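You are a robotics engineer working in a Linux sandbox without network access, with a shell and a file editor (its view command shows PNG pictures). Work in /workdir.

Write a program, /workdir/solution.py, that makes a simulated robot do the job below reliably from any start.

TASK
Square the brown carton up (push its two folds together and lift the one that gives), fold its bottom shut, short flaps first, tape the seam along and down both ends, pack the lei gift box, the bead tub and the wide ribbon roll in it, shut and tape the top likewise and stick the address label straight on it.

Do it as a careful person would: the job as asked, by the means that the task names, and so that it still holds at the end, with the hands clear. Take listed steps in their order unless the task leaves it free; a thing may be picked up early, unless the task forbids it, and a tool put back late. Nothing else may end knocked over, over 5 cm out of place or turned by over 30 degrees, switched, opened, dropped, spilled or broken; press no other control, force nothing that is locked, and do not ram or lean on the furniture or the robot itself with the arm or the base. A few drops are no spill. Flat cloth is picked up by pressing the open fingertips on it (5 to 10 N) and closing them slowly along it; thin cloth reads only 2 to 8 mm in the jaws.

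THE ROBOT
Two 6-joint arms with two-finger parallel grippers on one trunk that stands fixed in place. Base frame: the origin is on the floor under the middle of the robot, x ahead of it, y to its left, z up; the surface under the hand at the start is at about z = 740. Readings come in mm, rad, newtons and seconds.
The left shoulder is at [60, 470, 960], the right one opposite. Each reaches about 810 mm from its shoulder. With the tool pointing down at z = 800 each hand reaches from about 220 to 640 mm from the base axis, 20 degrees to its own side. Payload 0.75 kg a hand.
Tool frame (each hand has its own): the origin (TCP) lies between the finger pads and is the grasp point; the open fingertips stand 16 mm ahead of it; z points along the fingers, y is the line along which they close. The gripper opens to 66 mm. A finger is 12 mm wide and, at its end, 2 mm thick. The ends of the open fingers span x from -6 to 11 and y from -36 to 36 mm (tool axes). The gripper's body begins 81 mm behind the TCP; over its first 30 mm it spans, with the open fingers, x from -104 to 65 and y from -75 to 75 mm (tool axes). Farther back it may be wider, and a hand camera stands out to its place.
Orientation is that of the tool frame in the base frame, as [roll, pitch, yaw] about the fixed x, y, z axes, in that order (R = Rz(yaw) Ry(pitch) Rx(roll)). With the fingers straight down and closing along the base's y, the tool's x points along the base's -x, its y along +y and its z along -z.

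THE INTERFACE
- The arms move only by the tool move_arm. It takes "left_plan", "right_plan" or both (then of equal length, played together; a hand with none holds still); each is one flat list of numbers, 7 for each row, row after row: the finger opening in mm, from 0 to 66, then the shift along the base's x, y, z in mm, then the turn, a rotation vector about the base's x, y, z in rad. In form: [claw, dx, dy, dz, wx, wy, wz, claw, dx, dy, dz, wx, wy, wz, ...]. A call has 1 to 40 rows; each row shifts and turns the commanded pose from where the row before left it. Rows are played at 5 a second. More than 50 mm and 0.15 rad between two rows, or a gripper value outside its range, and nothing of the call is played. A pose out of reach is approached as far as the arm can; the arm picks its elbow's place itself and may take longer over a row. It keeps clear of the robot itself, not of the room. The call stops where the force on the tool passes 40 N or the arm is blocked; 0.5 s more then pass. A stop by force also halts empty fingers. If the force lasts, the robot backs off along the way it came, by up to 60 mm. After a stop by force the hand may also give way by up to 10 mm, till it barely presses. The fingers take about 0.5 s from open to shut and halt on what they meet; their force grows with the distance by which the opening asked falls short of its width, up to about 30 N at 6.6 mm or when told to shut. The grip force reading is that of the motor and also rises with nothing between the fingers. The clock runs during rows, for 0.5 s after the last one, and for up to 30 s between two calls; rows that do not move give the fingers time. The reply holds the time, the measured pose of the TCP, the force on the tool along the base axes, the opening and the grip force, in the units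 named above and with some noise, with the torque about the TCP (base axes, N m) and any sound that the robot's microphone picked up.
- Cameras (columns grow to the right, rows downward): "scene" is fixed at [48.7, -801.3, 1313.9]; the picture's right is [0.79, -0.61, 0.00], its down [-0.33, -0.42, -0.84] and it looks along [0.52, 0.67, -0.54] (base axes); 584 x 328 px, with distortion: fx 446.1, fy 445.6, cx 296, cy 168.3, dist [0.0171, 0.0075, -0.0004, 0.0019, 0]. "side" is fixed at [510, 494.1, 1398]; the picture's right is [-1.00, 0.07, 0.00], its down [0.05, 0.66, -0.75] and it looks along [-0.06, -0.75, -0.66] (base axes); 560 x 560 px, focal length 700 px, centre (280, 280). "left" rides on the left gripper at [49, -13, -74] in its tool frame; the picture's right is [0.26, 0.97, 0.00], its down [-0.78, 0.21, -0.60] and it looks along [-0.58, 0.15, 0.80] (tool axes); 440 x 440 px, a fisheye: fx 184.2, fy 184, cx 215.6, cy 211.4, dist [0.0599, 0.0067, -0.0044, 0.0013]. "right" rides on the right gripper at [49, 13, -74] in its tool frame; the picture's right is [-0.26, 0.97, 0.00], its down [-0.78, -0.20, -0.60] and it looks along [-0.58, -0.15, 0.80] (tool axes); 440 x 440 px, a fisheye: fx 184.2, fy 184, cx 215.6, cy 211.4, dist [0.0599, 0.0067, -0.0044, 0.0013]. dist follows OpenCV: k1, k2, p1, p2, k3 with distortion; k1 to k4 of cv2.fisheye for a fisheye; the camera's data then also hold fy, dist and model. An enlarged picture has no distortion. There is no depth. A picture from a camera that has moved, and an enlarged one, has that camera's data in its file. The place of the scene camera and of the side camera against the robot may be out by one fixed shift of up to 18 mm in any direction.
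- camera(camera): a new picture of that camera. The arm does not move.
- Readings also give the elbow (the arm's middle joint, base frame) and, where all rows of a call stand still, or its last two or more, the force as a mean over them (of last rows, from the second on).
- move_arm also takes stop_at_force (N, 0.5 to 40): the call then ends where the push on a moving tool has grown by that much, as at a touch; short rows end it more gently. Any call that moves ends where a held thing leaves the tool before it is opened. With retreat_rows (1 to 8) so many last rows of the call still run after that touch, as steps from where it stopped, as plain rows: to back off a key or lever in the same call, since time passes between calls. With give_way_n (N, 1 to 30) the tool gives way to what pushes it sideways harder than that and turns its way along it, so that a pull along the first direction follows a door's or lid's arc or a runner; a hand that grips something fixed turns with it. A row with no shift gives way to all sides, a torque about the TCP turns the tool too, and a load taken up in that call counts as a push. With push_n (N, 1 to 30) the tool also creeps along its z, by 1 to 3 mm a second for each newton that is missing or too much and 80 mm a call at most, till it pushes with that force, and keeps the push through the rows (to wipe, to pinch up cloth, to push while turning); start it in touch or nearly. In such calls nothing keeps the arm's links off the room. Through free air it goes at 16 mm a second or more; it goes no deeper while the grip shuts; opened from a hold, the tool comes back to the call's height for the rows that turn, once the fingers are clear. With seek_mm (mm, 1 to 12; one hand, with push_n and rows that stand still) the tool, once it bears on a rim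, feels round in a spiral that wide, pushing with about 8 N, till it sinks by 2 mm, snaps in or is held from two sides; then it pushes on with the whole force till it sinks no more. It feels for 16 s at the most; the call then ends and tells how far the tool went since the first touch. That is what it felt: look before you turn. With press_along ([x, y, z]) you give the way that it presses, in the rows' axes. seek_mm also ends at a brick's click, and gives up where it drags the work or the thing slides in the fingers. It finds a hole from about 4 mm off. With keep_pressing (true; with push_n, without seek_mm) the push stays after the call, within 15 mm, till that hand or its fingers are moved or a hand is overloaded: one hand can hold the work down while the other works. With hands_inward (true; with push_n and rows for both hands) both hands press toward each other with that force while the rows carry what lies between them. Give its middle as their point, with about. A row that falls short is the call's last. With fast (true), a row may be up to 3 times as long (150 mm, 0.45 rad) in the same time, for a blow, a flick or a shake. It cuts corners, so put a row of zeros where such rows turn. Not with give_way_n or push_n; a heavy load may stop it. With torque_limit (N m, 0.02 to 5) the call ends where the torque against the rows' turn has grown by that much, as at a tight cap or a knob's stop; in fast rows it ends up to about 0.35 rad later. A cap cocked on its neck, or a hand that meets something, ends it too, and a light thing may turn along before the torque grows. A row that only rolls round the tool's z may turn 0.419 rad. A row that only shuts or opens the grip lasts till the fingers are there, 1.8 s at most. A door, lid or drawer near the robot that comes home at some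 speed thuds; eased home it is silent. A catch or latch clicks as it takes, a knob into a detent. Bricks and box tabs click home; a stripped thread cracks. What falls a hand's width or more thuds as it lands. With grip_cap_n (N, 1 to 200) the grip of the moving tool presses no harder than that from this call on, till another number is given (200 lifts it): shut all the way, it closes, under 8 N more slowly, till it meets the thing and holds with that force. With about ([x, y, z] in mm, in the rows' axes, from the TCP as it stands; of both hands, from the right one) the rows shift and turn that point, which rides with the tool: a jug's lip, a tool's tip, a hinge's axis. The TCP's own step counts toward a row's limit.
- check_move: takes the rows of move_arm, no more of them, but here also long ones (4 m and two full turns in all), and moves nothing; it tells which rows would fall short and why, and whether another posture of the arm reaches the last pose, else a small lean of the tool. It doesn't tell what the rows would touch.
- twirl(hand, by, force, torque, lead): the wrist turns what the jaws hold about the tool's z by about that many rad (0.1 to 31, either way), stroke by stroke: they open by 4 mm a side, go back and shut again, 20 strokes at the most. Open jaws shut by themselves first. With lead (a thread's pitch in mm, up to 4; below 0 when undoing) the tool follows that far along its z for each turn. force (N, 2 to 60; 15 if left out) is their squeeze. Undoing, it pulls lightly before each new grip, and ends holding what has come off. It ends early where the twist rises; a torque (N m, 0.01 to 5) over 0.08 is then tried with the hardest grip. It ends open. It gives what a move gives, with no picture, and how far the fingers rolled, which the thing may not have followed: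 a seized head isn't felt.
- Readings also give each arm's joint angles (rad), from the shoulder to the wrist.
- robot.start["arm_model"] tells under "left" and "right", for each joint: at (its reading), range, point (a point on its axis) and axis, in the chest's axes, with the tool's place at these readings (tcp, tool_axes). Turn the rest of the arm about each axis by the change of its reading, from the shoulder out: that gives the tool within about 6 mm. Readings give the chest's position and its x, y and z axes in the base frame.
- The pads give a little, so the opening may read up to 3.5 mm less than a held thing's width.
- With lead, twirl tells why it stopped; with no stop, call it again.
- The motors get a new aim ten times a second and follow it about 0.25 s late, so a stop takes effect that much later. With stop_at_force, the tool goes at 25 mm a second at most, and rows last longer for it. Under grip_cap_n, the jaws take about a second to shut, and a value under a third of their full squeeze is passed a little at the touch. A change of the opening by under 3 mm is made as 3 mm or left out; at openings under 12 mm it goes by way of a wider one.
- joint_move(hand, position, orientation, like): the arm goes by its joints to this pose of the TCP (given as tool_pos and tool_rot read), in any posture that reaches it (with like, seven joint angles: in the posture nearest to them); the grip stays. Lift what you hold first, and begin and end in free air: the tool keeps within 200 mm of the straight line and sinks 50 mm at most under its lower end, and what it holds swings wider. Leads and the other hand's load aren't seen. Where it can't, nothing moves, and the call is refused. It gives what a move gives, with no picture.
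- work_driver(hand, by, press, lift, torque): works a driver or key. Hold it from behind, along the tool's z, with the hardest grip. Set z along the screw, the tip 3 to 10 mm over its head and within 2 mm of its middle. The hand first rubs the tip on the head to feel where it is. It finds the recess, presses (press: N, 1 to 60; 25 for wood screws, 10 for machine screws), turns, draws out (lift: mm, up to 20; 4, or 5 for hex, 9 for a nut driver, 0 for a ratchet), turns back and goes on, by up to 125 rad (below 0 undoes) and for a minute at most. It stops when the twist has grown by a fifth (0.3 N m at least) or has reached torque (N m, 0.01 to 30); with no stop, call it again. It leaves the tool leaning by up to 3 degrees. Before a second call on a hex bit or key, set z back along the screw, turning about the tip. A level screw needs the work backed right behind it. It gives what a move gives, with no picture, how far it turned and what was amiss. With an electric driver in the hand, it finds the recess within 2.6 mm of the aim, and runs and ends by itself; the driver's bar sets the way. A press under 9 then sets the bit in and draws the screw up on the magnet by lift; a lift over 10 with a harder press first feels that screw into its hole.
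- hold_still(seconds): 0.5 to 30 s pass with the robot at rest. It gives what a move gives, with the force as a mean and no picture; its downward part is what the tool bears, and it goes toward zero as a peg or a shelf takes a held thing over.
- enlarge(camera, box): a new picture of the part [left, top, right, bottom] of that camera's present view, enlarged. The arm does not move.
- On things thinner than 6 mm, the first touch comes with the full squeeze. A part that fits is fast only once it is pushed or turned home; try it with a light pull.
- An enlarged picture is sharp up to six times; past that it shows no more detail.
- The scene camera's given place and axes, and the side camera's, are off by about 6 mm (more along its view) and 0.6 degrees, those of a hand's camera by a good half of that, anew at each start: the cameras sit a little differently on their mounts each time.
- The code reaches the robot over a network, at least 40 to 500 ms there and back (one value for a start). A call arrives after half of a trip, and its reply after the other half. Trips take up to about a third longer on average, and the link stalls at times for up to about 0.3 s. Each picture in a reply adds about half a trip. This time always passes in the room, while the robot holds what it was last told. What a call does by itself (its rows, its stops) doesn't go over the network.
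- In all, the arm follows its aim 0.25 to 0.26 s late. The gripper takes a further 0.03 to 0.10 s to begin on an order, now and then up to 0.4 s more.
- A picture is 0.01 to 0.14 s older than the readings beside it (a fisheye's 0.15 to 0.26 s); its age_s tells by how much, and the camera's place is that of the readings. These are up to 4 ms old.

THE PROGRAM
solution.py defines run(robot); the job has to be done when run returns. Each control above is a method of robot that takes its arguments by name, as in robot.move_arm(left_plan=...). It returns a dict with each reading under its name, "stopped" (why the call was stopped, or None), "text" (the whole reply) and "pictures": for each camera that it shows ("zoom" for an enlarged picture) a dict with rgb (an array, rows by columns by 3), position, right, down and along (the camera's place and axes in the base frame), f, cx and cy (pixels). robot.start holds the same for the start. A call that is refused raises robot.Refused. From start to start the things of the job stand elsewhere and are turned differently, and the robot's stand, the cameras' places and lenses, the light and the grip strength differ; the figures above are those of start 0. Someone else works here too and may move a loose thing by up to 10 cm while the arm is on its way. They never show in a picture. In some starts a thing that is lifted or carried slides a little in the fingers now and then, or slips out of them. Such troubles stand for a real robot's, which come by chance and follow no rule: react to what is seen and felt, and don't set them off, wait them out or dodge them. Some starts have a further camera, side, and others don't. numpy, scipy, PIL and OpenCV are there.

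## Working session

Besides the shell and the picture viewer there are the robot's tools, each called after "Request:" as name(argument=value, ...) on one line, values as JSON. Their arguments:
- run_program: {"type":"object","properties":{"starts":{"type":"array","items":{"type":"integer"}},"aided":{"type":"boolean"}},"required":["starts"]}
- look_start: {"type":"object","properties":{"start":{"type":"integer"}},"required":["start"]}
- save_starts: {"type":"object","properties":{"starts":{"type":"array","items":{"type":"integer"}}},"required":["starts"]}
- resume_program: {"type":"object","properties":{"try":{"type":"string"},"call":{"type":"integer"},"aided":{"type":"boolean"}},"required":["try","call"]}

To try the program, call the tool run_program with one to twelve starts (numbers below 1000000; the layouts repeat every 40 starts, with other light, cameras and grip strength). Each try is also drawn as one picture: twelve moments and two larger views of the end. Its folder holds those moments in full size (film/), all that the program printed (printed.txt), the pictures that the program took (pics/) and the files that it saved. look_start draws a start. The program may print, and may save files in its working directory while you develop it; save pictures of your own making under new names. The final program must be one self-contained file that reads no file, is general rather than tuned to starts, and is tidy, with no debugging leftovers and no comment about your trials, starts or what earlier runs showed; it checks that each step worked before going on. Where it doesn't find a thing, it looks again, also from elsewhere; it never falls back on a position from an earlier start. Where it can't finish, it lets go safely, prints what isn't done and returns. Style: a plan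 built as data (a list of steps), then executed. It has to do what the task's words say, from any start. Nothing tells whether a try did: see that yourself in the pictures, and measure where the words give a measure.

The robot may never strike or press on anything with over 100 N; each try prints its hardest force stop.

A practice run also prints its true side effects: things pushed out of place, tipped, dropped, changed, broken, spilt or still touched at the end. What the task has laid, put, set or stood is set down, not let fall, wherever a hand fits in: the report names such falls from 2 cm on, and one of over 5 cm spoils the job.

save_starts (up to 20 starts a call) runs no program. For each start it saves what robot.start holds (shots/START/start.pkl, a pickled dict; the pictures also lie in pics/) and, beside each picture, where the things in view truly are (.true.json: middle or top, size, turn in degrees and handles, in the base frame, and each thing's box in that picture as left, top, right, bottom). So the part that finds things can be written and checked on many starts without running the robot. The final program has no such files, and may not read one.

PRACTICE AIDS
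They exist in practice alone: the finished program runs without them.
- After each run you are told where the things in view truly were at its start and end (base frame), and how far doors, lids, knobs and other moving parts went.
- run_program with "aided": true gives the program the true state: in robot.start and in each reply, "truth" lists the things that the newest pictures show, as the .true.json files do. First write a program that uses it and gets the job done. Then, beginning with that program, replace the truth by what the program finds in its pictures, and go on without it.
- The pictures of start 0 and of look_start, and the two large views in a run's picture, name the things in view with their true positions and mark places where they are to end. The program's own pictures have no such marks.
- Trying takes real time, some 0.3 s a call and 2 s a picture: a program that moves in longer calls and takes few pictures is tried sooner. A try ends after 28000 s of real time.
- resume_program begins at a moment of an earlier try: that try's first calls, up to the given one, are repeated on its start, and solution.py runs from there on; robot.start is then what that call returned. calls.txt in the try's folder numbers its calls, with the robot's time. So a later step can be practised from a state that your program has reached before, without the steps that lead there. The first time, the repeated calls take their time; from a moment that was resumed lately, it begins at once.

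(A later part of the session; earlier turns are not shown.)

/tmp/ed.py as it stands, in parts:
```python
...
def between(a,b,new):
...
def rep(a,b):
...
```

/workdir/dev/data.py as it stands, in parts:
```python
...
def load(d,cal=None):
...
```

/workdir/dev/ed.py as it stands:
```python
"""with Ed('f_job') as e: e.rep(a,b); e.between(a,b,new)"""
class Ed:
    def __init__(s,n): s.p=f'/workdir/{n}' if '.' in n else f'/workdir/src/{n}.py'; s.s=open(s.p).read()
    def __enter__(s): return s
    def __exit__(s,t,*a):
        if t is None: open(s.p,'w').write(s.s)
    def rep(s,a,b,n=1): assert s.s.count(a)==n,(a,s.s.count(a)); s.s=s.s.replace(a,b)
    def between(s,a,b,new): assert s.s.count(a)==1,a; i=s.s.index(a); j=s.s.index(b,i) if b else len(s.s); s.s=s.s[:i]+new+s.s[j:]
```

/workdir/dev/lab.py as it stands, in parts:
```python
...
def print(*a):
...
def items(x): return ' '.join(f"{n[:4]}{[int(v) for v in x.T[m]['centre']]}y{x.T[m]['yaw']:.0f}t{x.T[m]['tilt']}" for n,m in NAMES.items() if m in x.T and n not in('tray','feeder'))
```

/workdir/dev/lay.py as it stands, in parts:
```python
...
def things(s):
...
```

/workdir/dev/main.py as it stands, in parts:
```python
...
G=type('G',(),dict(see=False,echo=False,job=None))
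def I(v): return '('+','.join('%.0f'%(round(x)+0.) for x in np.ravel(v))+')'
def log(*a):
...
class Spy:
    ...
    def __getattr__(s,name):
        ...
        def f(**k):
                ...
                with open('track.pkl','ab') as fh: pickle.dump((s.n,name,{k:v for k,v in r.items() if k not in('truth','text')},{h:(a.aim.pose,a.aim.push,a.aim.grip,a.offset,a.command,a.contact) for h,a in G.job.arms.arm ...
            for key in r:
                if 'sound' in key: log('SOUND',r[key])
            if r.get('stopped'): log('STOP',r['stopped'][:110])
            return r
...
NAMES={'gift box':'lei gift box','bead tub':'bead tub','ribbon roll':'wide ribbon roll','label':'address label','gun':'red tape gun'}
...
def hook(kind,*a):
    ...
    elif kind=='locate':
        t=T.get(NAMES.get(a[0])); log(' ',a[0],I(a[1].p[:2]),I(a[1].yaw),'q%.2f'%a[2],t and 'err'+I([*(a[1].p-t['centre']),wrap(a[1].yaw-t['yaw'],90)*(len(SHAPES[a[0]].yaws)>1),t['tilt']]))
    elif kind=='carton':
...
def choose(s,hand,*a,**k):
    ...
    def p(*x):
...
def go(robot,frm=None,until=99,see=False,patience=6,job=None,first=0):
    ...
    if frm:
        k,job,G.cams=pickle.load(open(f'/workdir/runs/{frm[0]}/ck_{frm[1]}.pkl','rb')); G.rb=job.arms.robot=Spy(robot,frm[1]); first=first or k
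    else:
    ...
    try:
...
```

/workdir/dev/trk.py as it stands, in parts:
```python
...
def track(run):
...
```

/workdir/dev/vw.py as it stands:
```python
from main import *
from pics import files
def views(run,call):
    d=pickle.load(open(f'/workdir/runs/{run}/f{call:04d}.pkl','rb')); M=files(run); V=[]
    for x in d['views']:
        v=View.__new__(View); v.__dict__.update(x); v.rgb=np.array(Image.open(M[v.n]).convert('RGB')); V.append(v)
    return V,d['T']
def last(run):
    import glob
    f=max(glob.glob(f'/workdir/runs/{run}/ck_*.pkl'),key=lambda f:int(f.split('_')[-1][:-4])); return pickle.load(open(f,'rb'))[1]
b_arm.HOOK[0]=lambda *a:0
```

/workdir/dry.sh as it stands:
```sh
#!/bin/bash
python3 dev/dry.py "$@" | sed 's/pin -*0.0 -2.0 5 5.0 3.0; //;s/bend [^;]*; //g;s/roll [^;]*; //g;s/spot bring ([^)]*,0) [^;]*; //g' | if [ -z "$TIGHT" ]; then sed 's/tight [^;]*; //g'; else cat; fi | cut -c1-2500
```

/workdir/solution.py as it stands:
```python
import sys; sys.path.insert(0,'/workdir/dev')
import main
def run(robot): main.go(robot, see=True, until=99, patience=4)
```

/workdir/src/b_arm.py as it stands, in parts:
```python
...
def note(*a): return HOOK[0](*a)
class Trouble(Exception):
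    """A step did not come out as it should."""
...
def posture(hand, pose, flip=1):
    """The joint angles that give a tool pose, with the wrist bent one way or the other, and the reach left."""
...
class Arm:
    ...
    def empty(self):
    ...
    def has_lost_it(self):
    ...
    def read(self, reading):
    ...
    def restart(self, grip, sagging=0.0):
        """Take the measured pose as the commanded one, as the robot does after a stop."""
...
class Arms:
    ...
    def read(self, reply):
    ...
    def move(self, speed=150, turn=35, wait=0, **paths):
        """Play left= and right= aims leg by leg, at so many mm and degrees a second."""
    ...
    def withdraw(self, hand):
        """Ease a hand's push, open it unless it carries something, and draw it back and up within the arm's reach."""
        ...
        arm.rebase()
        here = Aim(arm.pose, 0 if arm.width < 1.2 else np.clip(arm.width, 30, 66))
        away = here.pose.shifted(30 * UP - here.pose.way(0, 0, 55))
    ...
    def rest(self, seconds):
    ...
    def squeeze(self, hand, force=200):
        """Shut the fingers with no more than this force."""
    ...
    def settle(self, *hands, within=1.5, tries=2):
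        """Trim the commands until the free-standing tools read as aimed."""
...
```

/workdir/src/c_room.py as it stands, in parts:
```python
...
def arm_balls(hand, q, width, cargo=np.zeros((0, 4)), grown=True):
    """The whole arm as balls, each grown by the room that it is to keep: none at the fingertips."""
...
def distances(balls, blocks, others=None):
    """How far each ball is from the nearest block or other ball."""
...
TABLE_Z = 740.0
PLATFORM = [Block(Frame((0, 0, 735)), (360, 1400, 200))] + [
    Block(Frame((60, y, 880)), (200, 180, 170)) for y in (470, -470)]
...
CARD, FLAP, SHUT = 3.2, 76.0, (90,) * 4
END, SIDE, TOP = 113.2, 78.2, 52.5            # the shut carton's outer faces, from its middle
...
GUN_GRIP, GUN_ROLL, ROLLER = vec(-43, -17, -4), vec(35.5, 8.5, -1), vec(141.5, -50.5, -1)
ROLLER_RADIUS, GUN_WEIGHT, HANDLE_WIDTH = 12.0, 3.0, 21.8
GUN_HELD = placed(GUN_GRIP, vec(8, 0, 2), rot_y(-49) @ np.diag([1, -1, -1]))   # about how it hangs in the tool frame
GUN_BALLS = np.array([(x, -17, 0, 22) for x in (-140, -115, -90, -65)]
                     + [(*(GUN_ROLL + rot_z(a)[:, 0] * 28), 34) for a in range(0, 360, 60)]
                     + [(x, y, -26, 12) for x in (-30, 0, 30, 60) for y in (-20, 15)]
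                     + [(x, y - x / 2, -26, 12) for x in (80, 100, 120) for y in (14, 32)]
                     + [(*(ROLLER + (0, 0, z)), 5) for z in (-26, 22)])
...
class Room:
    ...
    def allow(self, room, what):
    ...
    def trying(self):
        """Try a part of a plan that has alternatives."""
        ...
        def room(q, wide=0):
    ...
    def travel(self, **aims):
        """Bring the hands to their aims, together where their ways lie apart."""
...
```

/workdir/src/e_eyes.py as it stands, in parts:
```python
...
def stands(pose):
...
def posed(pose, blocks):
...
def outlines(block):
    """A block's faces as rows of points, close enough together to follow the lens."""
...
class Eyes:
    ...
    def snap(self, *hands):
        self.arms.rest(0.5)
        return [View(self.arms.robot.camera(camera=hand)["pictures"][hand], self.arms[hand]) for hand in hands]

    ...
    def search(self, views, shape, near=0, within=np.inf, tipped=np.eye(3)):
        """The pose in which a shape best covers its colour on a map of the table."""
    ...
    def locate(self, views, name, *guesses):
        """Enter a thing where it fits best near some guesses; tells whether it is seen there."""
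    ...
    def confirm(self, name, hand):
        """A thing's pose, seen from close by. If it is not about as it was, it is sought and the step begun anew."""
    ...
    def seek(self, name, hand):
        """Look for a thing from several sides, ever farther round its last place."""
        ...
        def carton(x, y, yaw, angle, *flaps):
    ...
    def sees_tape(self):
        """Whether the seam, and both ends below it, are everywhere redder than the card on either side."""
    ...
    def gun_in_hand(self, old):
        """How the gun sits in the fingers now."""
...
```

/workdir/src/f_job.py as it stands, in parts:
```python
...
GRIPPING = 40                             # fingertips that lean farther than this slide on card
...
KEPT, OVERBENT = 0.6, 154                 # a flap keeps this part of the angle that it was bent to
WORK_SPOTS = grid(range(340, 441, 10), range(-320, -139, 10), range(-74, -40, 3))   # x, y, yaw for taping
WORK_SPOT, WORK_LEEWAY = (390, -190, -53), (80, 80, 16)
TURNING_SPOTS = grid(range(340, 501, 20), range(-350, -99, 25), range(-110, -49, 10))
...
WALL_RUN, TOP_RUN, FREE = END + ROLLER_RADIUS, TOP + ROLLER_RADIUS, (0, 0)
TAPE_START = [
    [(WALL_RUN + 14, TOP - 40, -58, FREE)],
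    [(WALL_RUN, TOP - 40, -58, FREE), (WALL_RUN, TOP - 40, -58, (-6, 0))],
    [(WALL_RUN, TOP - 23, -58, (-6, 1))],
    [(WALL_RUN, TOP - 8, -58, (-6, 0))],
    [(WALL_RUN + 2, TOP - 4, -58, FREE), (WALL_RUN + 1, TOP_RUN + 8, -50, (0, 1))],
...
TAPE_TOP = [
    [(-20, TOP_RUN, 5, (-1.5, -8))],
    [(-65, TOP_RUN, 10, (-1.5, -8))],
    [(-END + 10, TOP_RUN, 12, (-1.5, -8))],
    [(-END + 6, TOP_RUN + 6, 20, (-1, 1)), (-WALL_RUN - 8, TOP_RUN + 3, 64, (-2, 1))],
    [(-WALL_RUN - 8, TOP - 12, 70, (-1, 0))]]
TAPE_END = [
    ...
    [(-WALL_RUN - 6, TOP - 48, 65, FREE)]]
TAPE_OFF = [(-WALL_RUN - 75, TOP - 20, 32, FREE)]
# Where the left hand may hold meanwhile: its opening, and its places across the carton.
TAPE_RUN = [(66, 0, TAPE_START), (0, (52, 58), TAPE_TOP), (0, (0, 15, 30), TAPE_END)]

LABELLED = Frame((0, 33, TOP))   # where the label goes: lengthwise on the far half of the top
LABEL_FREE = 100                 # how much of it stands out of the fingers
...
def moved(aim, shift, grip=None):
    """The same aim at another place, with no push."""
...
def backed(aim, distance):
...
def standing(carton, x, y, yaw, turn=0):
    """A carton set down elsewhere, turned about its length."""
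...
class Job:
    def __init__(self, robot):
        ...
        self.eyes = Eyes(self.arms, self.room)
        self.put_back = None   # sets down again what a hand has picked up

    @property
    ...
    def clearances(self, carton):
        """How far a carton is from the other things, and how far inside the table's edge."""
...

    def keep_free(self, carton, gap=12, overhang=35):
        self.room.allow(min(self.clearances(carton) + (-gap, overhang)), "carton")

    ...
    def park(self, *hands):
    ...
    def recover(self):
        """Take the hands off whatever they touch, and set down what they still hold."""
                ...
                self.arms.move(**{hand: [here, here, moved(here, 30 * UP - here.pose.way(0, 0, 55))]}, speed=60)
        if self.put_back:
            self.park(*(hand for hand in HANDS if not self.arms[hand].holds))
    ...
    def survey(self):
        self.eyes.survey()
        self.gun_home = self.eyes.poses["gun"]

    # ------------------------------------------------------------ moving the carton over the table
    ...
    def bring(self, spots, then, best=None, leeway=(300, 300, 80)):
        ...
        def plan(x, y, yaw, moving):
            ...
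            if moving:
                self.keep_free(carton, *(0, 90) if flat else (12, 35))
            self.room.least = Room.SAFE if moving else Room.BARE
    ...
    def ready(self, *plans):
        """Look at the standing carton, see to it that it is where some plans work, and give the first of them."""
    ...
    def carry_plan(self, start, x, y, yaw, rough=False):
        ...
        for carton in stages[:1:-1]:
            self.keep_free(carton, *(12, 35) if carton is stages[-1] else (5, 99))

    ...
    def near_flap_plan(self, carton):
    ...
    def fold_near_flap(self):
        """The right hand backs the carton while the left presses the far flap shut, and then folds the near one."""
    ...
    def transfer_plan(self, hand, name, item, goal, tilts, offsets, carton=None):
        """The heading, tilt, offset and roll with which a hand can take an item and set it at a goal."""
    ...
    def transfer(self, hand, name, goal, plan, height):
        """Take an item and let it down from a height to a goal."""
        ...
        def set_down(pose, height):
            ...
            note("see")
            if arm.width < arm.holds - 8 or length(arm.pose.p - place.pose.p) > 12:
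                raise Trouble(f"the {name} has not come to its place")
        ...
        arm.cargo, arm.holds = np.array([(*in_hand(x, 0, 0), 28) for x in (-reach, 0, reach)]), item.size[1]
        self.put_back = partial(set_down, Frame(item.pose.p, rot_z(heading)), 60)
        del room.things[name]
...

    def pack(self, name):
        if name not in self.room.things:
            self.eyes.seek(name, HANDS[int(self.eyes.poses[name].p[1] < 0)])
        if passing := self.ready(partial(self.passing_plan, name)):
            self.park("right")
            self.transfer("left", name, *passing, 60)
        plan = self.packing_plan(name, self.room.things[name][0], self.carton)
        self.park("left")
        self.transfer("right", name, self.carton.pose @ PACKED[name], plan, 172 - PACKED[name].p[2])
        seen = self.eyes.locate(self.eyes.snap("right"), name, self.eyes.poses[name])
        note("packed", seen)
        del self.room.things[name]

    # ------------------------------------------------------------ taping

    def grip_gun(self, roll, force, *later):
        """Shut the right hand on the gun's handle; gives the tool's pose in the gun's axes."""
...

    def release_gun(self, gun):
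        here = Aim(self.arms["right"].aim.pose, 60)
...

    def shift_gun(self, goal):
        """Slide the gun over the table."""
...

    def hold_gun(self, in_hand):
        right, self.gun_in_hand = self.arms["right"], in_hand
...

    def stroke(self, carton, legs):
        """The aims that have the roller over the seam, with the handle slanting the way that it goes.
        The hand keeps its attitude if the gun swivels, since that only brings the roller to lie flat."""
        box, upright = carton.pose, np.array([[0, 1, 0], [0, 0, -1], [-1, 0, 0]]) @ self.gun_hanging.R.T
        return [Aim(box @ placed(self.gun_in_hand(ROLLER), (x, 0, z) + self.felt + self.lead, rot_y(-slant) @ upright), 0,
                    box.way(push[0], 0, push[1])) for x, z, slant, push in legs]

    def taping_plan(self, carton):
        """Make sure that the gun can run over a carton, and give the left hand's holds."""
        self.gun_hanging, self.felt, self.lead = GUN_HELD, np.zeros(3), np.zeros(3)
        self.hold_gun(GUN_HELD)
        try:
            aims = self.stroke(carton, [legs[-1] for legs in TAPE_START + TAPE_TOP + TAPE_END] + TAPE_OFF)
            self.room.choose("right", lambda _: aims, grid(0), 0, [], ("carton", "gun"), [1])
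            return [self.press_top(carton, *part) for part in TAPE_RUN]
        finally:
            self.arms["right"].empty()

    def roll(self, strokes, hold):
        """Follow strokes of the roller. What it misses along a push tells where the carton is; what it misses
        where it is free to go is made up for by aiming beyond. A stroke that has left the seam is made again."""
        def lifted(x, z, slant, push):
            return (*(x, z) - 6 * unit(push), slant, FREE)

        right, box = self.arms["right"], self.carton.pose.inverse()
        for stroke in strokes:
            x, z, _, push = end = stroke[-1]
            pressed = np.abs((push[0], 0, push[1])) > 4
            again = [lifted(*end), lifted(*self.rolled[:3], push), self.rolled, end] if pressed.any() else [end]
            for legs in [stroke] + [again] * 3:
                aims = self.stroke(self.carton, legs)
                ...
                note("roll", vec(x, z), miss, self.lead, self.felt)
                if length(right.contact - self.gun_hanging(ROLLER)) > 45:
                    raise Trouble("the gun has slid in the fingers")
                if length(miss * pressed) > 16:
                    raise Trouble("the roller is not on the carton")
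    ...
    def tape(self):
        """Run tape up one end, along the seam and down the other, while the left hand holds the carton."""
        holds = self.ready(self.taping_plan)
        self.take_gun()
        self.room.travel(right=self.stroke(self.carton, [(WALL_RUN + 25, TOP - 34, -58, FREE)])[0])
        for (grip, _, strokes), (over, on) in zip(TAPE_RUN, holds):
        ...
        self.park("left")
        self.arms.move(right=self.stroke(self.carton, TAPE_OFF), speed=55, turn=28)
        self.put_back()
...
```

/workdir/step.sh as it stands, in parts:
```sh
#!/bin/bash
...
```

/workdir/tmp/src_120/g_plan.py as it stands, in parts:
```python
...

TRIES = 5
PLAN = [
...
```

```bash
cd /workdir && cat > tmp/e1.py <<'E'
from ed import *
with Ed('b_arm') as e:
    e.rep('np.clip(arm.width, 30, 66))','min(arm.width + 25, 66))')
with Ed('g_plan') as e:
    e.rep('TRIES = 5','TRIES = 8')
with Ed('f_job') as e:
    e.rep('range(340, 441, 10), range(-320, -139, 10), range(-74, -40, 3))','range(340, 441, 10), range(-320, -139, 10), range(-74, -37, 3))')
    e.rep('(390, -190, -53), (80, 80, 16)','(355, -190, -47), (80, 80, 16)')
    e.rep('def keep_free(self, carton, gap=12, overhang=35):','def keep_free(self, carton, gap=12, overhang=None):')
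    e.rep('''        self.room.allow(min(self.clearances(carton) + (-gap, overhang)), "carton")''','''        overhang = overhang or (58 if stands(carton.pose) else 35)
        self.room.allow(min(self.clearances(carton) + (-gap, overhang)), "carton")''')
    e.rep('*(0, 90) if flat else (12, 35))','*(0, 90) if flat else ())')
    e.rep('*(12, 35) if carton is stages[-1] else (5, 99))','*() if carton is stages[-1] else (5, 99))')
    e.between('''    [(-WALL_RUN - 8, TOP - 12, 70, (-1, 0))]]''','TAPE_OFF','''    [(-WALL_RUN - 8, TOP - 12, 80, (-1, 0))]]
TAPE_END = [
    [(-WALL_RUN, TOP - 12, 80, (6, 0))],
    [(-WALL_RUN, TOP - 48, 78, (6, -3))],
    [(-WALL_RUN - 6, TOP - 48, 76, FREE)]]
''')
    e.rep('''LABELLED = Frame(''','''# Grips on the gun's handle: along it, the fingers' turn against it, their tilt and their roll.
SLIDING_GRIPS = grid((0, -40, -80), (-8, 0, 8), (-15, 0, 20, 40), (0, 180))
TAPING_GRIPS = grid(0, range(-16, 17), 0, 180)

LABELLED = Frame(''')
    e.rep('''        self.put_back = None   # sets down again what a hand has picked up
''','''        self.taken, self.put_back = None, None   # what a hand has picked up, and how to set it down again
''')
    e.between('''        self.arms.rest(0.5)
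        for hand, arm in reversed''','''        if self.put_back:''','''        self.arms.rest(1)
        for hand, arm in reversed(self.arms.arm.items()):
            if arm.has_lost_it():
                self.eyes.poses[self.taken] = Frame((*arm.pose(arm.cargo[:, :3].mean(0))[:2], TABLE_Z))
                self.put_back = None
                arm.empty()
            with suppress(Trouble):
                self.arms.withdraw(hand)
''')
    e.rep('''        self.gun_home = self.eyes.poses["gun"]
''','''        self.gun_home = self.gun_place = self.eyes.poses["gun"]

    # ------------------------------------------------------------ things that have slipped from the fingers

    def tip_over(self, name, hand):
        """Grip a fallen thing, and roll it about its length till it tips on by itself."""
        def path(along, up, tilt, roll):
            grasp = Aim(Frame(part.pose(along, 0, 0) + points(0, 0, up), lean(pose.yaw, tilt, roll)), 66)
            rolled = [Aim(stage @ pose.inverse() @ grasp.pose, 66) for stage in stages]
            return [backed(grasp, 70), grasp, *rolled, backed(rolled[-1], 70)]

        def resting(stage):
            rims = [face for block in posed(stage, shape.bulk or shape.parts) for face in outlines(block)]
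            return stage.shifted((TABLE_Z + 3 - np.concatenate(rims)[:, 2].min()) * UP)

        arms, pose, shape = self.arms, self.eyes.poses[name], SHAPES[name]
        last = Frame(pose.p, rot_z(pose.yaw) @ rot_x(-100 if stands(pose) else 35 * np.sign(pose.R[2, 1])))
        stages = [resting(pose.toward(last, done)) for done in np.linspace(0, 1, 5)]
        part, *self.room.things[name] = posed(pose, [*shape.parts, *shape.bulk])
        places = ((34, 20, 0, -20), (0, 4, 8)) if name == "gun" else (0, (8, 12))
        options = grid(*places, range(-30, 46, 15), (0, 180))
        over, grasp, *rolled, away = self.room.choose(hand, path, options, abs(options.T - (34, 0, 0, 0)) @ (1, 3, 1, 0) / 100)
        self.room.travel(**{hand: over})
        arms.settle(hand)
        arms.move(**{hand: grasp}, speed=50)
        if arms.squeeze(hand, 200 if name == "gun" else 10) < 12:
            raise Trouble(f"the {name} is not in the fingers")
        arms.move(**{hand: [moved(aim, 0, 0) for aim in rolled]}, speed=50, turn=22)
        note("see")
        arms.move(**{hand: rolled[-1:] * 4 + [away]}, speed=50)

    def set_upright(self, name):
        """A thing's pose; it is first found if it was lost, and rolled back if it has fallen over."""
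        upright = lambda pose: pose.R[2, 2] > 0.5 or stands(pose) and name != "gun"
        for _ in range(4):
            pose = self.eyes.poses[name]
            hand = HANDS[int(name == "gun" or pose.p[1] < 0)]
            if name in self.room.things and upright(pose) or upright(pose := self.eyes.seek(name, hand)):
                return pose
            self.tip_over(name, hand)
        raise Trouble(f"the {name} does not stand up")
''')
    e.rep('if arm.width < arm.holds - 8 or length','if arm.has_lost_it() or length')
    e.rep('self.put_back = partial(set_down,','self.taken, self.put_back = name, partial(set_down,')
    e.between('    def pack(self, name):','''        if passing :=''','''    def pack(self, name):
        inside = lambda: np.all(abs(self.carton.pose.inverse()(self.eyes.poses[name].p))[:2] < (END, SIDE))
        if name not in self.room.things:
            with suppress(Trouble):
                self.eyes.seek(name, HANDS[int(self.eyes.poses[name].p[1] < 0)])
            if inside():
                return self.room.things.pop(name, None)
        self.set_upright(name)
''')
    e.between('''        seen = self.eyes.locate(self.eyes.snap("right"), name''','''        del self.room.things[name]

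    # ---''','')
    e.between('    def grip_gun(','    def release_gun(','''    def gun_plan(self, grips, *guns):
        """Aims over the gun's handle, and round it as the gun goes through some poses."""
        def path(along, *way):
            grasps = [Aim(gun @ Frame(GUN_GRIP + points(along, 0, 0), lean(*way)), 60) for gun in guns]
            return [moved(grasps[0], 65 * UP)] + grasps

        return self.room.choose("right", path, grips, abs(grips.T) @ (0.01, 0.2, 0.02, 0.002), None, ("gun",), [1])

    def grip_gun(self, grips, *later):
        """Shut the right hand on the gun's handle; gives the aims that have it there and in some later poses."""
        self.room.travel(right=self.gun_plan(grips, self.eyes.poses["gun"], *later)[0])
        grips = grips[:, grips[3] == self.room.chosen[3]]
        _, *grasps = self.gun_plan(grips, self.eyes.confirm("gun", "right"), *later)
        self.arms.move(right=moved(grasps[0], 40 * UP), speed=60)
        self.arms.settle("right")
        self.arms.move(right=grasps[0], speed=60)
        if abs(self.arms.squeeze("right") - HANDLE_WIDTH) > 6:
            raise Trouble("the gun's handle is not in the fingers")
        note("width", self.arms["right"].width)
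        return [moved(grasp, 0, 0) for grasp in grasps]

''')
    e.between('    def shift_gun(','    def hold_gun(','''    def room_for_gun(self, gun, blocks=None):
        blocks = blocks or self.room.blocks(without=("gun", "table"))
        return distances(np.c_[gun(GUN_BALLS[:, :3]), GUN_BALLS[:, 3]], blocks).min()

    def gun_way(self, start, goal):
        """As much of the gun's way over the table to a goal as the room and the wrist allow in one go."""
        for shift, turn in sorted(grid((0, 0.5, 1), (0, 0.3, 0.6, 1)).T, key=sum)[:0:-1]:
            way = [Frame(start.toward(goal, done * shift).p, start.toward(goal, done * turn).R) for done in np.linspace(0.2, 1, 5)]
            if min(map(self.room_for_gun, way)) > min(self.room_for_gun(start), self.room_for_gun(goal), 5) - 8:
                with self.room.trying():
                    self.gun_plan(SLIDING_GRIPS, start, *way)
                    return way
        raise Trouble("the gun has no room")

    def shift_gun(self, goal, within=12):
        for _ in range(6):
            start = self.set_upright("gun")
            if length(start.p - goal.p) < within and abs(wrap(start.yaw - goal.yaw)) < 10:
                return
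            self.park("left")
            way = self.gun_way(start, goal)
            self.arms.move(right=[moved(aim, 3 * UP) for aim in self.grip_gun(SLIDING_GRIPS, *way)], speed=60, turn=25)
            self.arms.settle("right", within=3)
            self.release_gun(way[-1])
            self.eyes.confirm("gun", "right")
        raise Trouble("the gun does not slide")

    def clear_gun(self):
        """Slide the gun to the right as far as there is room, so that a hand fits beside the carton."""
        x, home, z = self.gun_home.p
        places = [Frame((max(x, 420), y, z)) for y in range(-680, int(home) - 25, 20)]
        self.gun_place = next((place for place in places if self.room_for_gun(place) > 30), self.gun_home)
        self.shift_gun(self.gun_place)

    def restore_gun(self):
        """Slide the gun back to where it was found, or as near to that as the carton lets it."""
        places = [self.gun_home.shifted((0, -aside, 0)) for aside in range(0, 36, 5)]
        self.shift_gun(next((place for place in places if self.room_for_gun(place, self.carton.blocks()) > 5), places[-1]))

    def take_gun(self):
        """Lift the gun with a light grip, so that it swivels nose down till its handle rests on the hand."""
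        grasp, = self.grip_gun(TAPING_GRIPS)
        self.arms.squeeze("right", 12)
        self.taken, self.put_back = "gun", partial(self.lay_gun_down, self.eyes.poses["gun"], grasp)
        del self.room.things["gun"]
        self.hold_gun(GUN_HELD)
        self.arms.move(right=moved(grasp, 190 * UP), speed=70, wait=2)
        self.arms.squeeze("right")
        self.gun_hanging = self.eyes.gun_in_hand(GUN_HELD)
        self.hold_gun(self.gun_hanging)

''')
    e.between('    def stroke(','    def roll(','''    def stroke(self, carton, legs):
        """The aims that have the roller over the seam, with the handle slanting the way that it goes,
        though less than asked where the arm would be stretched or come near the robot's stand.
        The hand keeps its attitude if the gun swivels, since that only brings the roller to lie flat."""
        box, upright = carton.pose, np.array([[0, 1, 0], [0, 0, -1], [-1, 0, 0]]) @ self.gun_hanging.R.T
        aims, less, self.slant_lost = [], np.arange(0, 25, 2), 0
        for x, z, slant, push in legs:
            at, R = (x, 0, z) + self.felt + self.lead, rot_y(np.sign(slant) * less - slant) @ upright
            poses, i = box @ placed(self.gun_in_hand(ROLLER), at, R), 0
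            if abs(slant) > 45:
                q, spare = posture("right", poses)
                ease = np.minimum(spare - 28, 200 * (JOINT_RANGE[1, 1] + self.arms["right"].offset[1] - q[:, 1]) - 12)
                i = np.minimum(ease, distances(arm_balls("right", q, HANDLE_WIDTH), PLATFORM[:1]).min(1)).clip(max=0).argmax()
            self.slant_lost = max(self.slant_lost, less[i] * (1 if slant > 0 else 2.5))
            aims.append(Aim(Frame(poses.p[i], poses.R[i]), 0, box.way(push[0], 0, push[1])))
        return aims

    def taping_plan(self, carton):
        """Make sure that the gun can run over a carton, and give the left hand's holds."""
        self.gun_hanging, self.felt, self.lead = GUN_HELD, np.zeros(3), np.zeros(3)
        self.hold_gun(GUN_HELD)
        try:
            aims = self.stroke(carton, [TAPE_ON] + [legs[-1] for legs in TAPE_START + TAPE_TOP + TAPE_END] + [TAPE_OFF])
            self.room.allow(12 - self.slant_lost * 1.2, "gun")
            self.room.choose("right", lambda _: aims, grid(0), 0, [], ("carton", "gun"), [1])
            return [self.press_top(carton, *part) for part in TAPE_RUN]
        finally:
            self.arms["right"].empty()

''')
    e.rep('TAPE_OFF = [(-WALL_RUN - 75, TOP - 20, 32, FREE)]','TAPE_ON, TAPE_OFF = (WALL_RUN + 25, TOP - 34, -54, FREE), (-WALL_RUN - 75, TOP - 20, 32, FREE)')
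    e.rep('[(WALL_RUN + 25, TOP - 34, -58, FREE)])[0])','[TAPE_ON])[0])')
    e.rep('self.stroke(self.carton, TAPE_OFF)','self.stroke(self.carton, [TAPE_OFF])')
    e.rep('self.gun_hanging(ROLLER)) > 45:','self.gun_hanging(ROLLER)) > (50 if x > -END else 85):')
    e.rep('if length(miss * pressed) > 16:','if length(miss * pressed) > 16 or length(right.aim.pose.p - right.pose.p) > 40:')
    e.rep('''        holds = self.ready(self.taping_plan)
''','''        self.shift_gun(self.gun_place, 30)
        if self.carton.upper == SHUT and self.eyes.sees_tape():
            return
        holds = self.ready(self.taping_plan)
''')
s=open('/workdir/dev/main.py').read()
s=s.replace("""            for key in r:
                if 'sound' in key: log('SOUND',r[key])
""","""            if re.search('thud|crack',str(r.get('heard'))): log('SOUND',r['heard'])
""").replace("""        t=T.get(NAMES.get(a[0])); log(""","""        t=T.get(NAMES.get(a[0])); (a[1].R[2,2]>.5 or a[2]>.6) and log(""").replace("""log(' ',a[0],I(a[1].p[:2]),I(a[1].yaw),""","""log(' ',a[0],I(a[1].p[:2]),I(a[1].yaw)+I(10*a[1].R[2])*int(a[1].R[2,2]<.5),""")
s=s.replace("G.rb=job.arms.robot=Spy(robot,frm[1])","G.rb=job.arms.robot=Spy(robot,frm[1]); job.__dict__.setdefault('gun_place',job.eyes.poses['gun'])")
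open('/workdir/dev/main.py','w').write(s)
E
PYTHONPATH=dev python3 tmp/e1.py; ./step.sh 120_start7 5 5 | head -30; ./dry.sh 0 13
```

```text
246 == 5 fold the bottoms far long flap t535 09:32 
246 spot bring (360,-170,-50,1) s1.3 32s 
252 appr (361,-174,-59) a86 (1,92,0,93) q97 err(-3,0,0,0) a(87) 
260 plac (357,-169,-49) a85 (-2,92,1,96) q97 err(0,-1,0,0) a(87) 
260 spot bring (360,-170,-50,1) s1.5 33s 
264 appr (355,-168,-50) a85 (-2,92,1,96) q98 err(-2,2,0,-1) a(87) 
272 plac (354,-170,-49) a85 (-2,92,0,95) q97 err(-2,0,0,0) a(87) B(-2,100,-1,99) 
272 spot bring (360,-170,-50,1) s1.5 26s 
278 appr (354,-170,-49) a85 (-2,92,0,95) q98 err(-2,1,0,0) a(87) B(-2,100,-1,99) 
286 plac (355,-170,-49) a86 (-2,92,0,94) q97 err(-2,-1,0,1) a(87) B(-1,98,-1,98) 
286 spot bring (370,-160,-50,1) s1.6 21s 
290 appr (354,-169,-50) a86 (-2,92,0,94) q98 err(-3,0,0,0) a(87) B(-1,98,-1,98) 
299 plac (370,-162,-49) a85 (0,93,-1,94) q97 err(-2,-1,0,0) a(87) B(-1,98,-1,98) 
299 spot bring (360,-170,-50,1) s1.4 29s 
305 appr (367,-161,-49) a85 (0,93,-1,94) q97 err(-4,-1,0,0) a(87) B(-1,98,-1,98) 
313 plac (357,-170,-49) a87 (0,93,-2,94) q97 err(-3,-3,0,1) a(87) B(0,98,-1,98) 
313 TROUBLE the carton does not slide [fold_far_flap:550, ready:288, bring:283] 
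321 plac (357,-170,-49) a86 (1,93,-1,94) q97 err(-3,-2,0,1) a(87) B(0,98,-1,98) 
321 spot bring (370,-170,-50,1) s1.5 25s 
325 appr (356,-170,-50) a86 (1,93,-1,94) q98 err(-4,-1,0,0) a(87) B(0,98,-1,98) 
334 plac (372,-173,-49) a85 (-1,93,1,94) q96 err(0,-1,0,0) a(87) B(0,95,-1,95) 
334 spot bring (372,-173,-49,0) s2.1 2s 
334 tight bending_plan left (58,80,45,0) 1 (37,16,9,1) 
340 appr (370,-170,-48) a85 (-1,93,1,94) q97 err(-2,2,0,1) a(87) B(0,95,-1,95) 
344 see err(3,6,0,1) a(88) B(0,93,71,93) 
349 plac (367,-179,-50) a86 (0,93,41,92) q97 err(-1,-3,0,0) a(87) B(0,93,40,93) 
349 plac (367,-179,-50) a86 (0,93,41,93) q97 err(-1,-3,0,0) a(87) B(0,93,40,93) 
#### 0
[1] width 0; [2] spot bring (445,-270,-106,1) s0.0 0s; [3] spot bring (400,-200,-90,1) s3.4 2s; spot carry (350,-170,-56) s1.6 7s; [4] lag 0.0 0.0; lag 0.0 0.0; [5] spot bring (350,-170,-44,1) s1.1 35s; [6] lag 0.0; [7] width 0; cam (322,-85,169) (106,30,0,220); [8] spot bring (340,-175,-80,1) s0.7 3s; spot carry (340,-250,-80) s2.9 6s; spot carry (400,-250,-80) s1.7 2s; [9] spot bring (390,-170,-47,1) s2.4 6s; [10] spot bring (390,-260,-47,1) s1.5 4s; [11] [12] [13] spot bring (370,-180,-50,1) s1.1 3s; lag 0.0 0.0; lag 0.0 0.0; [14] [15] lag 0.0; [16] width 0; cam (322,-85,169) (100,30,0,220); [17] light 100.0 50.0; [18] [19] [20] width 0; [21] END t1458 11:19; 
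#### 13
[1] width 0; [2] spot bring (455,-250,-67,1) s0.0 1s; spot bring (420,-280,-110,1) s7.8 8s; [3] spot bring (440,-225,-90,1) s2.1 2s; spot carry (370,-140,-62) s1.5 5s; [4] lag 0.0 0.0; lag 0.0 0.0; [5] spot bring (380,-160,-47,1) s1.5 20s; [6] lag 0.0; [7] width 0; cam (322,-85,169) (103,30,0,220); [8] spot bring (360,-150,-70,1) s0.5 3s; spot carry (360,-225,-80) s2.1 3s; spot carry (380,-200,-80) s1.7 2s; [9] spot bring (390,-230,-38,1) s1.3 5s; [10] spot bring (400,-270,-53,1) s1.5 5s; [11] [12] [13] spot bring (390,-150,-53,1) s1.1 4s; lag 0.0 0.0; lag 0.0 0.0; [14] spot bring (410,-160,-47,1) s3.5 20s; [15] lag 0.0; [16] width 0; cam (322,-85,169) (103,30,0,220); [17] spot bring (380,-190,-41,1) s1.4 2s; light 100.0 50.0; [18] [19] [20] width 0; [21] END t1535 11:19; 
```

```bash
cd /workdir && cat > tmp/t8.py <<'E'
import sys; sys.path.insert(0,'/workdir/dev'); sys.path.insert(0,'/workdir/tmp')
from t6 import *
G.spot=True; j=ck('120_start7',5); G.job=j
for spot in [(357,-169,-49),(360,-170,-50),(354,-170,-49),(370,-162,-49),(372,-173,-49),(355,-190,-47),(350,-180,-44),(360,-200,-50),(380,-200,-50),(400,-200,-50)]:
    c=standing(j.carton,*spot); o=[]
    for p in (partial(j.bending_plan,'left',72),j.near_flap_plan,j.taping_plan):
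        j.room.strain=0; t=time.time()
        try: p(c); o.append('s%.1f'%j.room.strain)
        except Trouble as e: o.append(str(e)[4:12]+I(j.room.margins)+I(j.room.chosen))
        o.append('%.2fs'%(time.time()-t))
    j.stroke(c,[TAPE_ON]+[l[-1] for l in TAPE_START+TAPE_END])
    print(spot,*o,j.slant_lost)
E
python3 tmp/t8.py
```

```text
(357, -169, -49) s0.8 0.13s right ar(191,26,-9,99)(-45,0,0,20,10,0) 0.14s s0.7 0.63s 0
(360, -170, -50) s0.8 0.11s s0.2 0.20s s1.3 0.58s 2
(354, -170, -49) s0.8 0.12s s0.3 0.15s s0.7 0.60s 0
(370, -162, -49) s0.8 0.10s s0.3 0.14s s1.3 0.53s 2
(372, -173, -49) s0.9 0.12s s0.4 0.16s s0.6 0.65s 0
(355, -190, -47) s1.1 0.16s s1.2 0.17s s0.6 0.62s 0
(350, -180, -44) s1.0 0.21s s1.5 0.16s s0.4 0.60s 0
(360, -200, -50) s1.1 0.12s s0.9 0.15s s1.2 0.58s 0
(380, -200, -50) s1.1 0.09s s0.5 0.14s s1.5 0.59s 0
(400, -200, -50) s1.2 0.08s s1.4 0.12s s2.0 0.86s 0
```

```bash
cd /workdir && cat > tmp/e1.py <<'E'
from ed import *
with Ed('f_job') as e:
    e.between('    def near_flap_plan(','    def fold_near_flap(','''    def near_flap_plan(self, carton):
        """How the left hand shuts the far flap, rolled so that it leaves the right room to shut the near one."""
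        room, first = self.room, min(carton.upper[0], 20)
        far = [(40, 50, 0, 18)] + [(a, 50, (a - 40) / 10, 0) for a in range(40, 91, 10)] + [(90, 50, 18, 0)]
        near = [(first, *stage) for stage in ((40, 0, 20), (5, 0, 1), (10, 0, 6), (64, 0, 6), (64, 1, 0))]
        near += [(a, 64 - a / 6, 3.5, 0) for a in np.linspace(first + 15, 90, 6)]
        lefts = grid(-45, range(0, 76, 15), (45, 60, 75), (30, GRIPPING), (30, 35, GRIPPING), range(0, 360, 20))
        rights = grid((-45, -30), 0, 0, range(20, 80, 10), range(0, 70, 10), 0)
        for _ in range(4):
            left = None
            with room.trying():
                left = room.choose("left", partial(on_flap, carton, 2, far, 0), lefts, (lefts[1] + lefts[4]) / 300, [])
                lefts = lefts[:, lefts[5] != room.chosen[5]]
                return left, room.choose("right", partial(on_flap, left[-1].carton, 0, near, 60), rights, rights[0] / 200, left[-1:])
            if not left:
                break
        raise Trouble("the hands have no room on the long flaps")

''')
E
PYTHONPATH=dev python3 tmp/e1.py && python3 tmp/t8.py | head -2; for s in 0 1 2 3 4 5 6 7 9 11 12 13; do echo -n "$s:$(grep '== 2 ' runs/120_start$s/log.txt | cut -d' ' -f1,8) "; done; grep -h "== [012] " runs/120_start3/log.txt
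```

```text
(357, -169, -49) s0.8 0.09s s3.2 0.33s s0.7 0.46s 0
(360, -170, -50) s0.8 0.09s s0.2 0.13s s1.3 0.49s 2
0:107 t252 1:109 t234 2:110 t237 3:109 t230 4:110 t235 5:108 t247 6:109 t246 7:109 t227 9:108 t270 11:108 t230 12:109 t227 13:108 t223 0 == 0 find the things t0 09:22
96 == 1 make room beside the carton t192 09:26
109 == 2 square the carton up t230 09:26
```

```bash
cd /workdir && cat > tmp/drop.py <<'E'
import sys; sys.path.insert(0,'/workdir/dev')
from main import *
import glob
def surveyed(robot):
    s=int(re.search(r'start(\d+)',os.getcwd())[1]) if 'start' in os.getcwd() else None
    for d in glob.glob('/workdir/runs/120_start*'):
        n,name,r,A=pickle.load(open(d+'/track.pkl','rb')); cams=None
        f=min(glob.glob(d+'/ck_*.pkl'),key=lambda f:int(f.split('_')[-1][:-4])); k,job,cams=pickle.load(open(f,'rb'))
        if np.allclose(cams['scene']['position'],robot.start['pictures']['scene']['position']): break
    G.see,G.patience,G.troubles,G.cams,G.job=False,7,0,{},job; G.rb=job.arms.robot=Spy(robot); job.gun_place=job.gun_home; job.taken=None
    for a in job.arms.arm.values(): a.read(robot.start); a.restart(66,0.6)
    return job,int(d.split('start')[-1])
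def lose(job,hand):
    arm=job.arms[hand]; h=arm.holds; arm.holds=0
    job.arms.move(**{hand:[Aim(arm.aim.pose,66)]*7}); job.arms.squeeze(hand); arm.holds=h; log('== 0 LOST',job.taken)
    job.recover()
@guarded
def run(robot):
    job,s=surveyed(robot); rnd=np.random.default_rng(s); job.clear_gun()
    for k in range(2):
        job.take_gun(); a=job.arms['right'].aim
        turn=(rot_z(rnd.uniform(0,70))@rot_x([-45,45,-25,30][(s+k)%4])@rot_y(rnd.uniform(-25,25)))
        aim=Aim(Frame(a.pose.p+(rnd.uniform(-20,40),rnd.uniform(40,150),rnd.uniform(10,130)),turn@a.pose.R),0)
        with suppress(Trouble): job.room.travel(right=aim)
        lose(job,'right')
        if not attempt(job,'gun',Job.shift_gun,job.gun_place,30): break
        log('== 0 OK')
    name=list(PACKED)[s%3]; item=job.room.things[name][0]; job.park('right')
    plan=job.transfer_plan('left',name,item,Frame(item.pose.p,rot_z(-60) if item.round else item.pose.R),range(0,31,10),0)
    travel=job.room.travel
    def t(**k):
        a=job.arms['left']
        if not a.holds: return travel(**k)
        P=a.aim.pose; R=max((rot(x*P.R[:,0])@P.R for x in(1.05,-1.05)),key=lambda R:R[:,2]@(P.p-SHOULDER['left']))
        job.arms.move(left=Frame(P.p+(-50,-40,10),R)); lose(job,'left'); raise StopIteration
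    job.room.travel=t
    with suppress(StopIteration): job.transfer('left',name,item.pose,plan,60)
    del job.room.travel
    log('== 0',attempt(job,name,Job.set_upright,name)); job.restore_gun(); log('END')
E
cp tmp/drop.py solution.py
```

```text
(no output)
```

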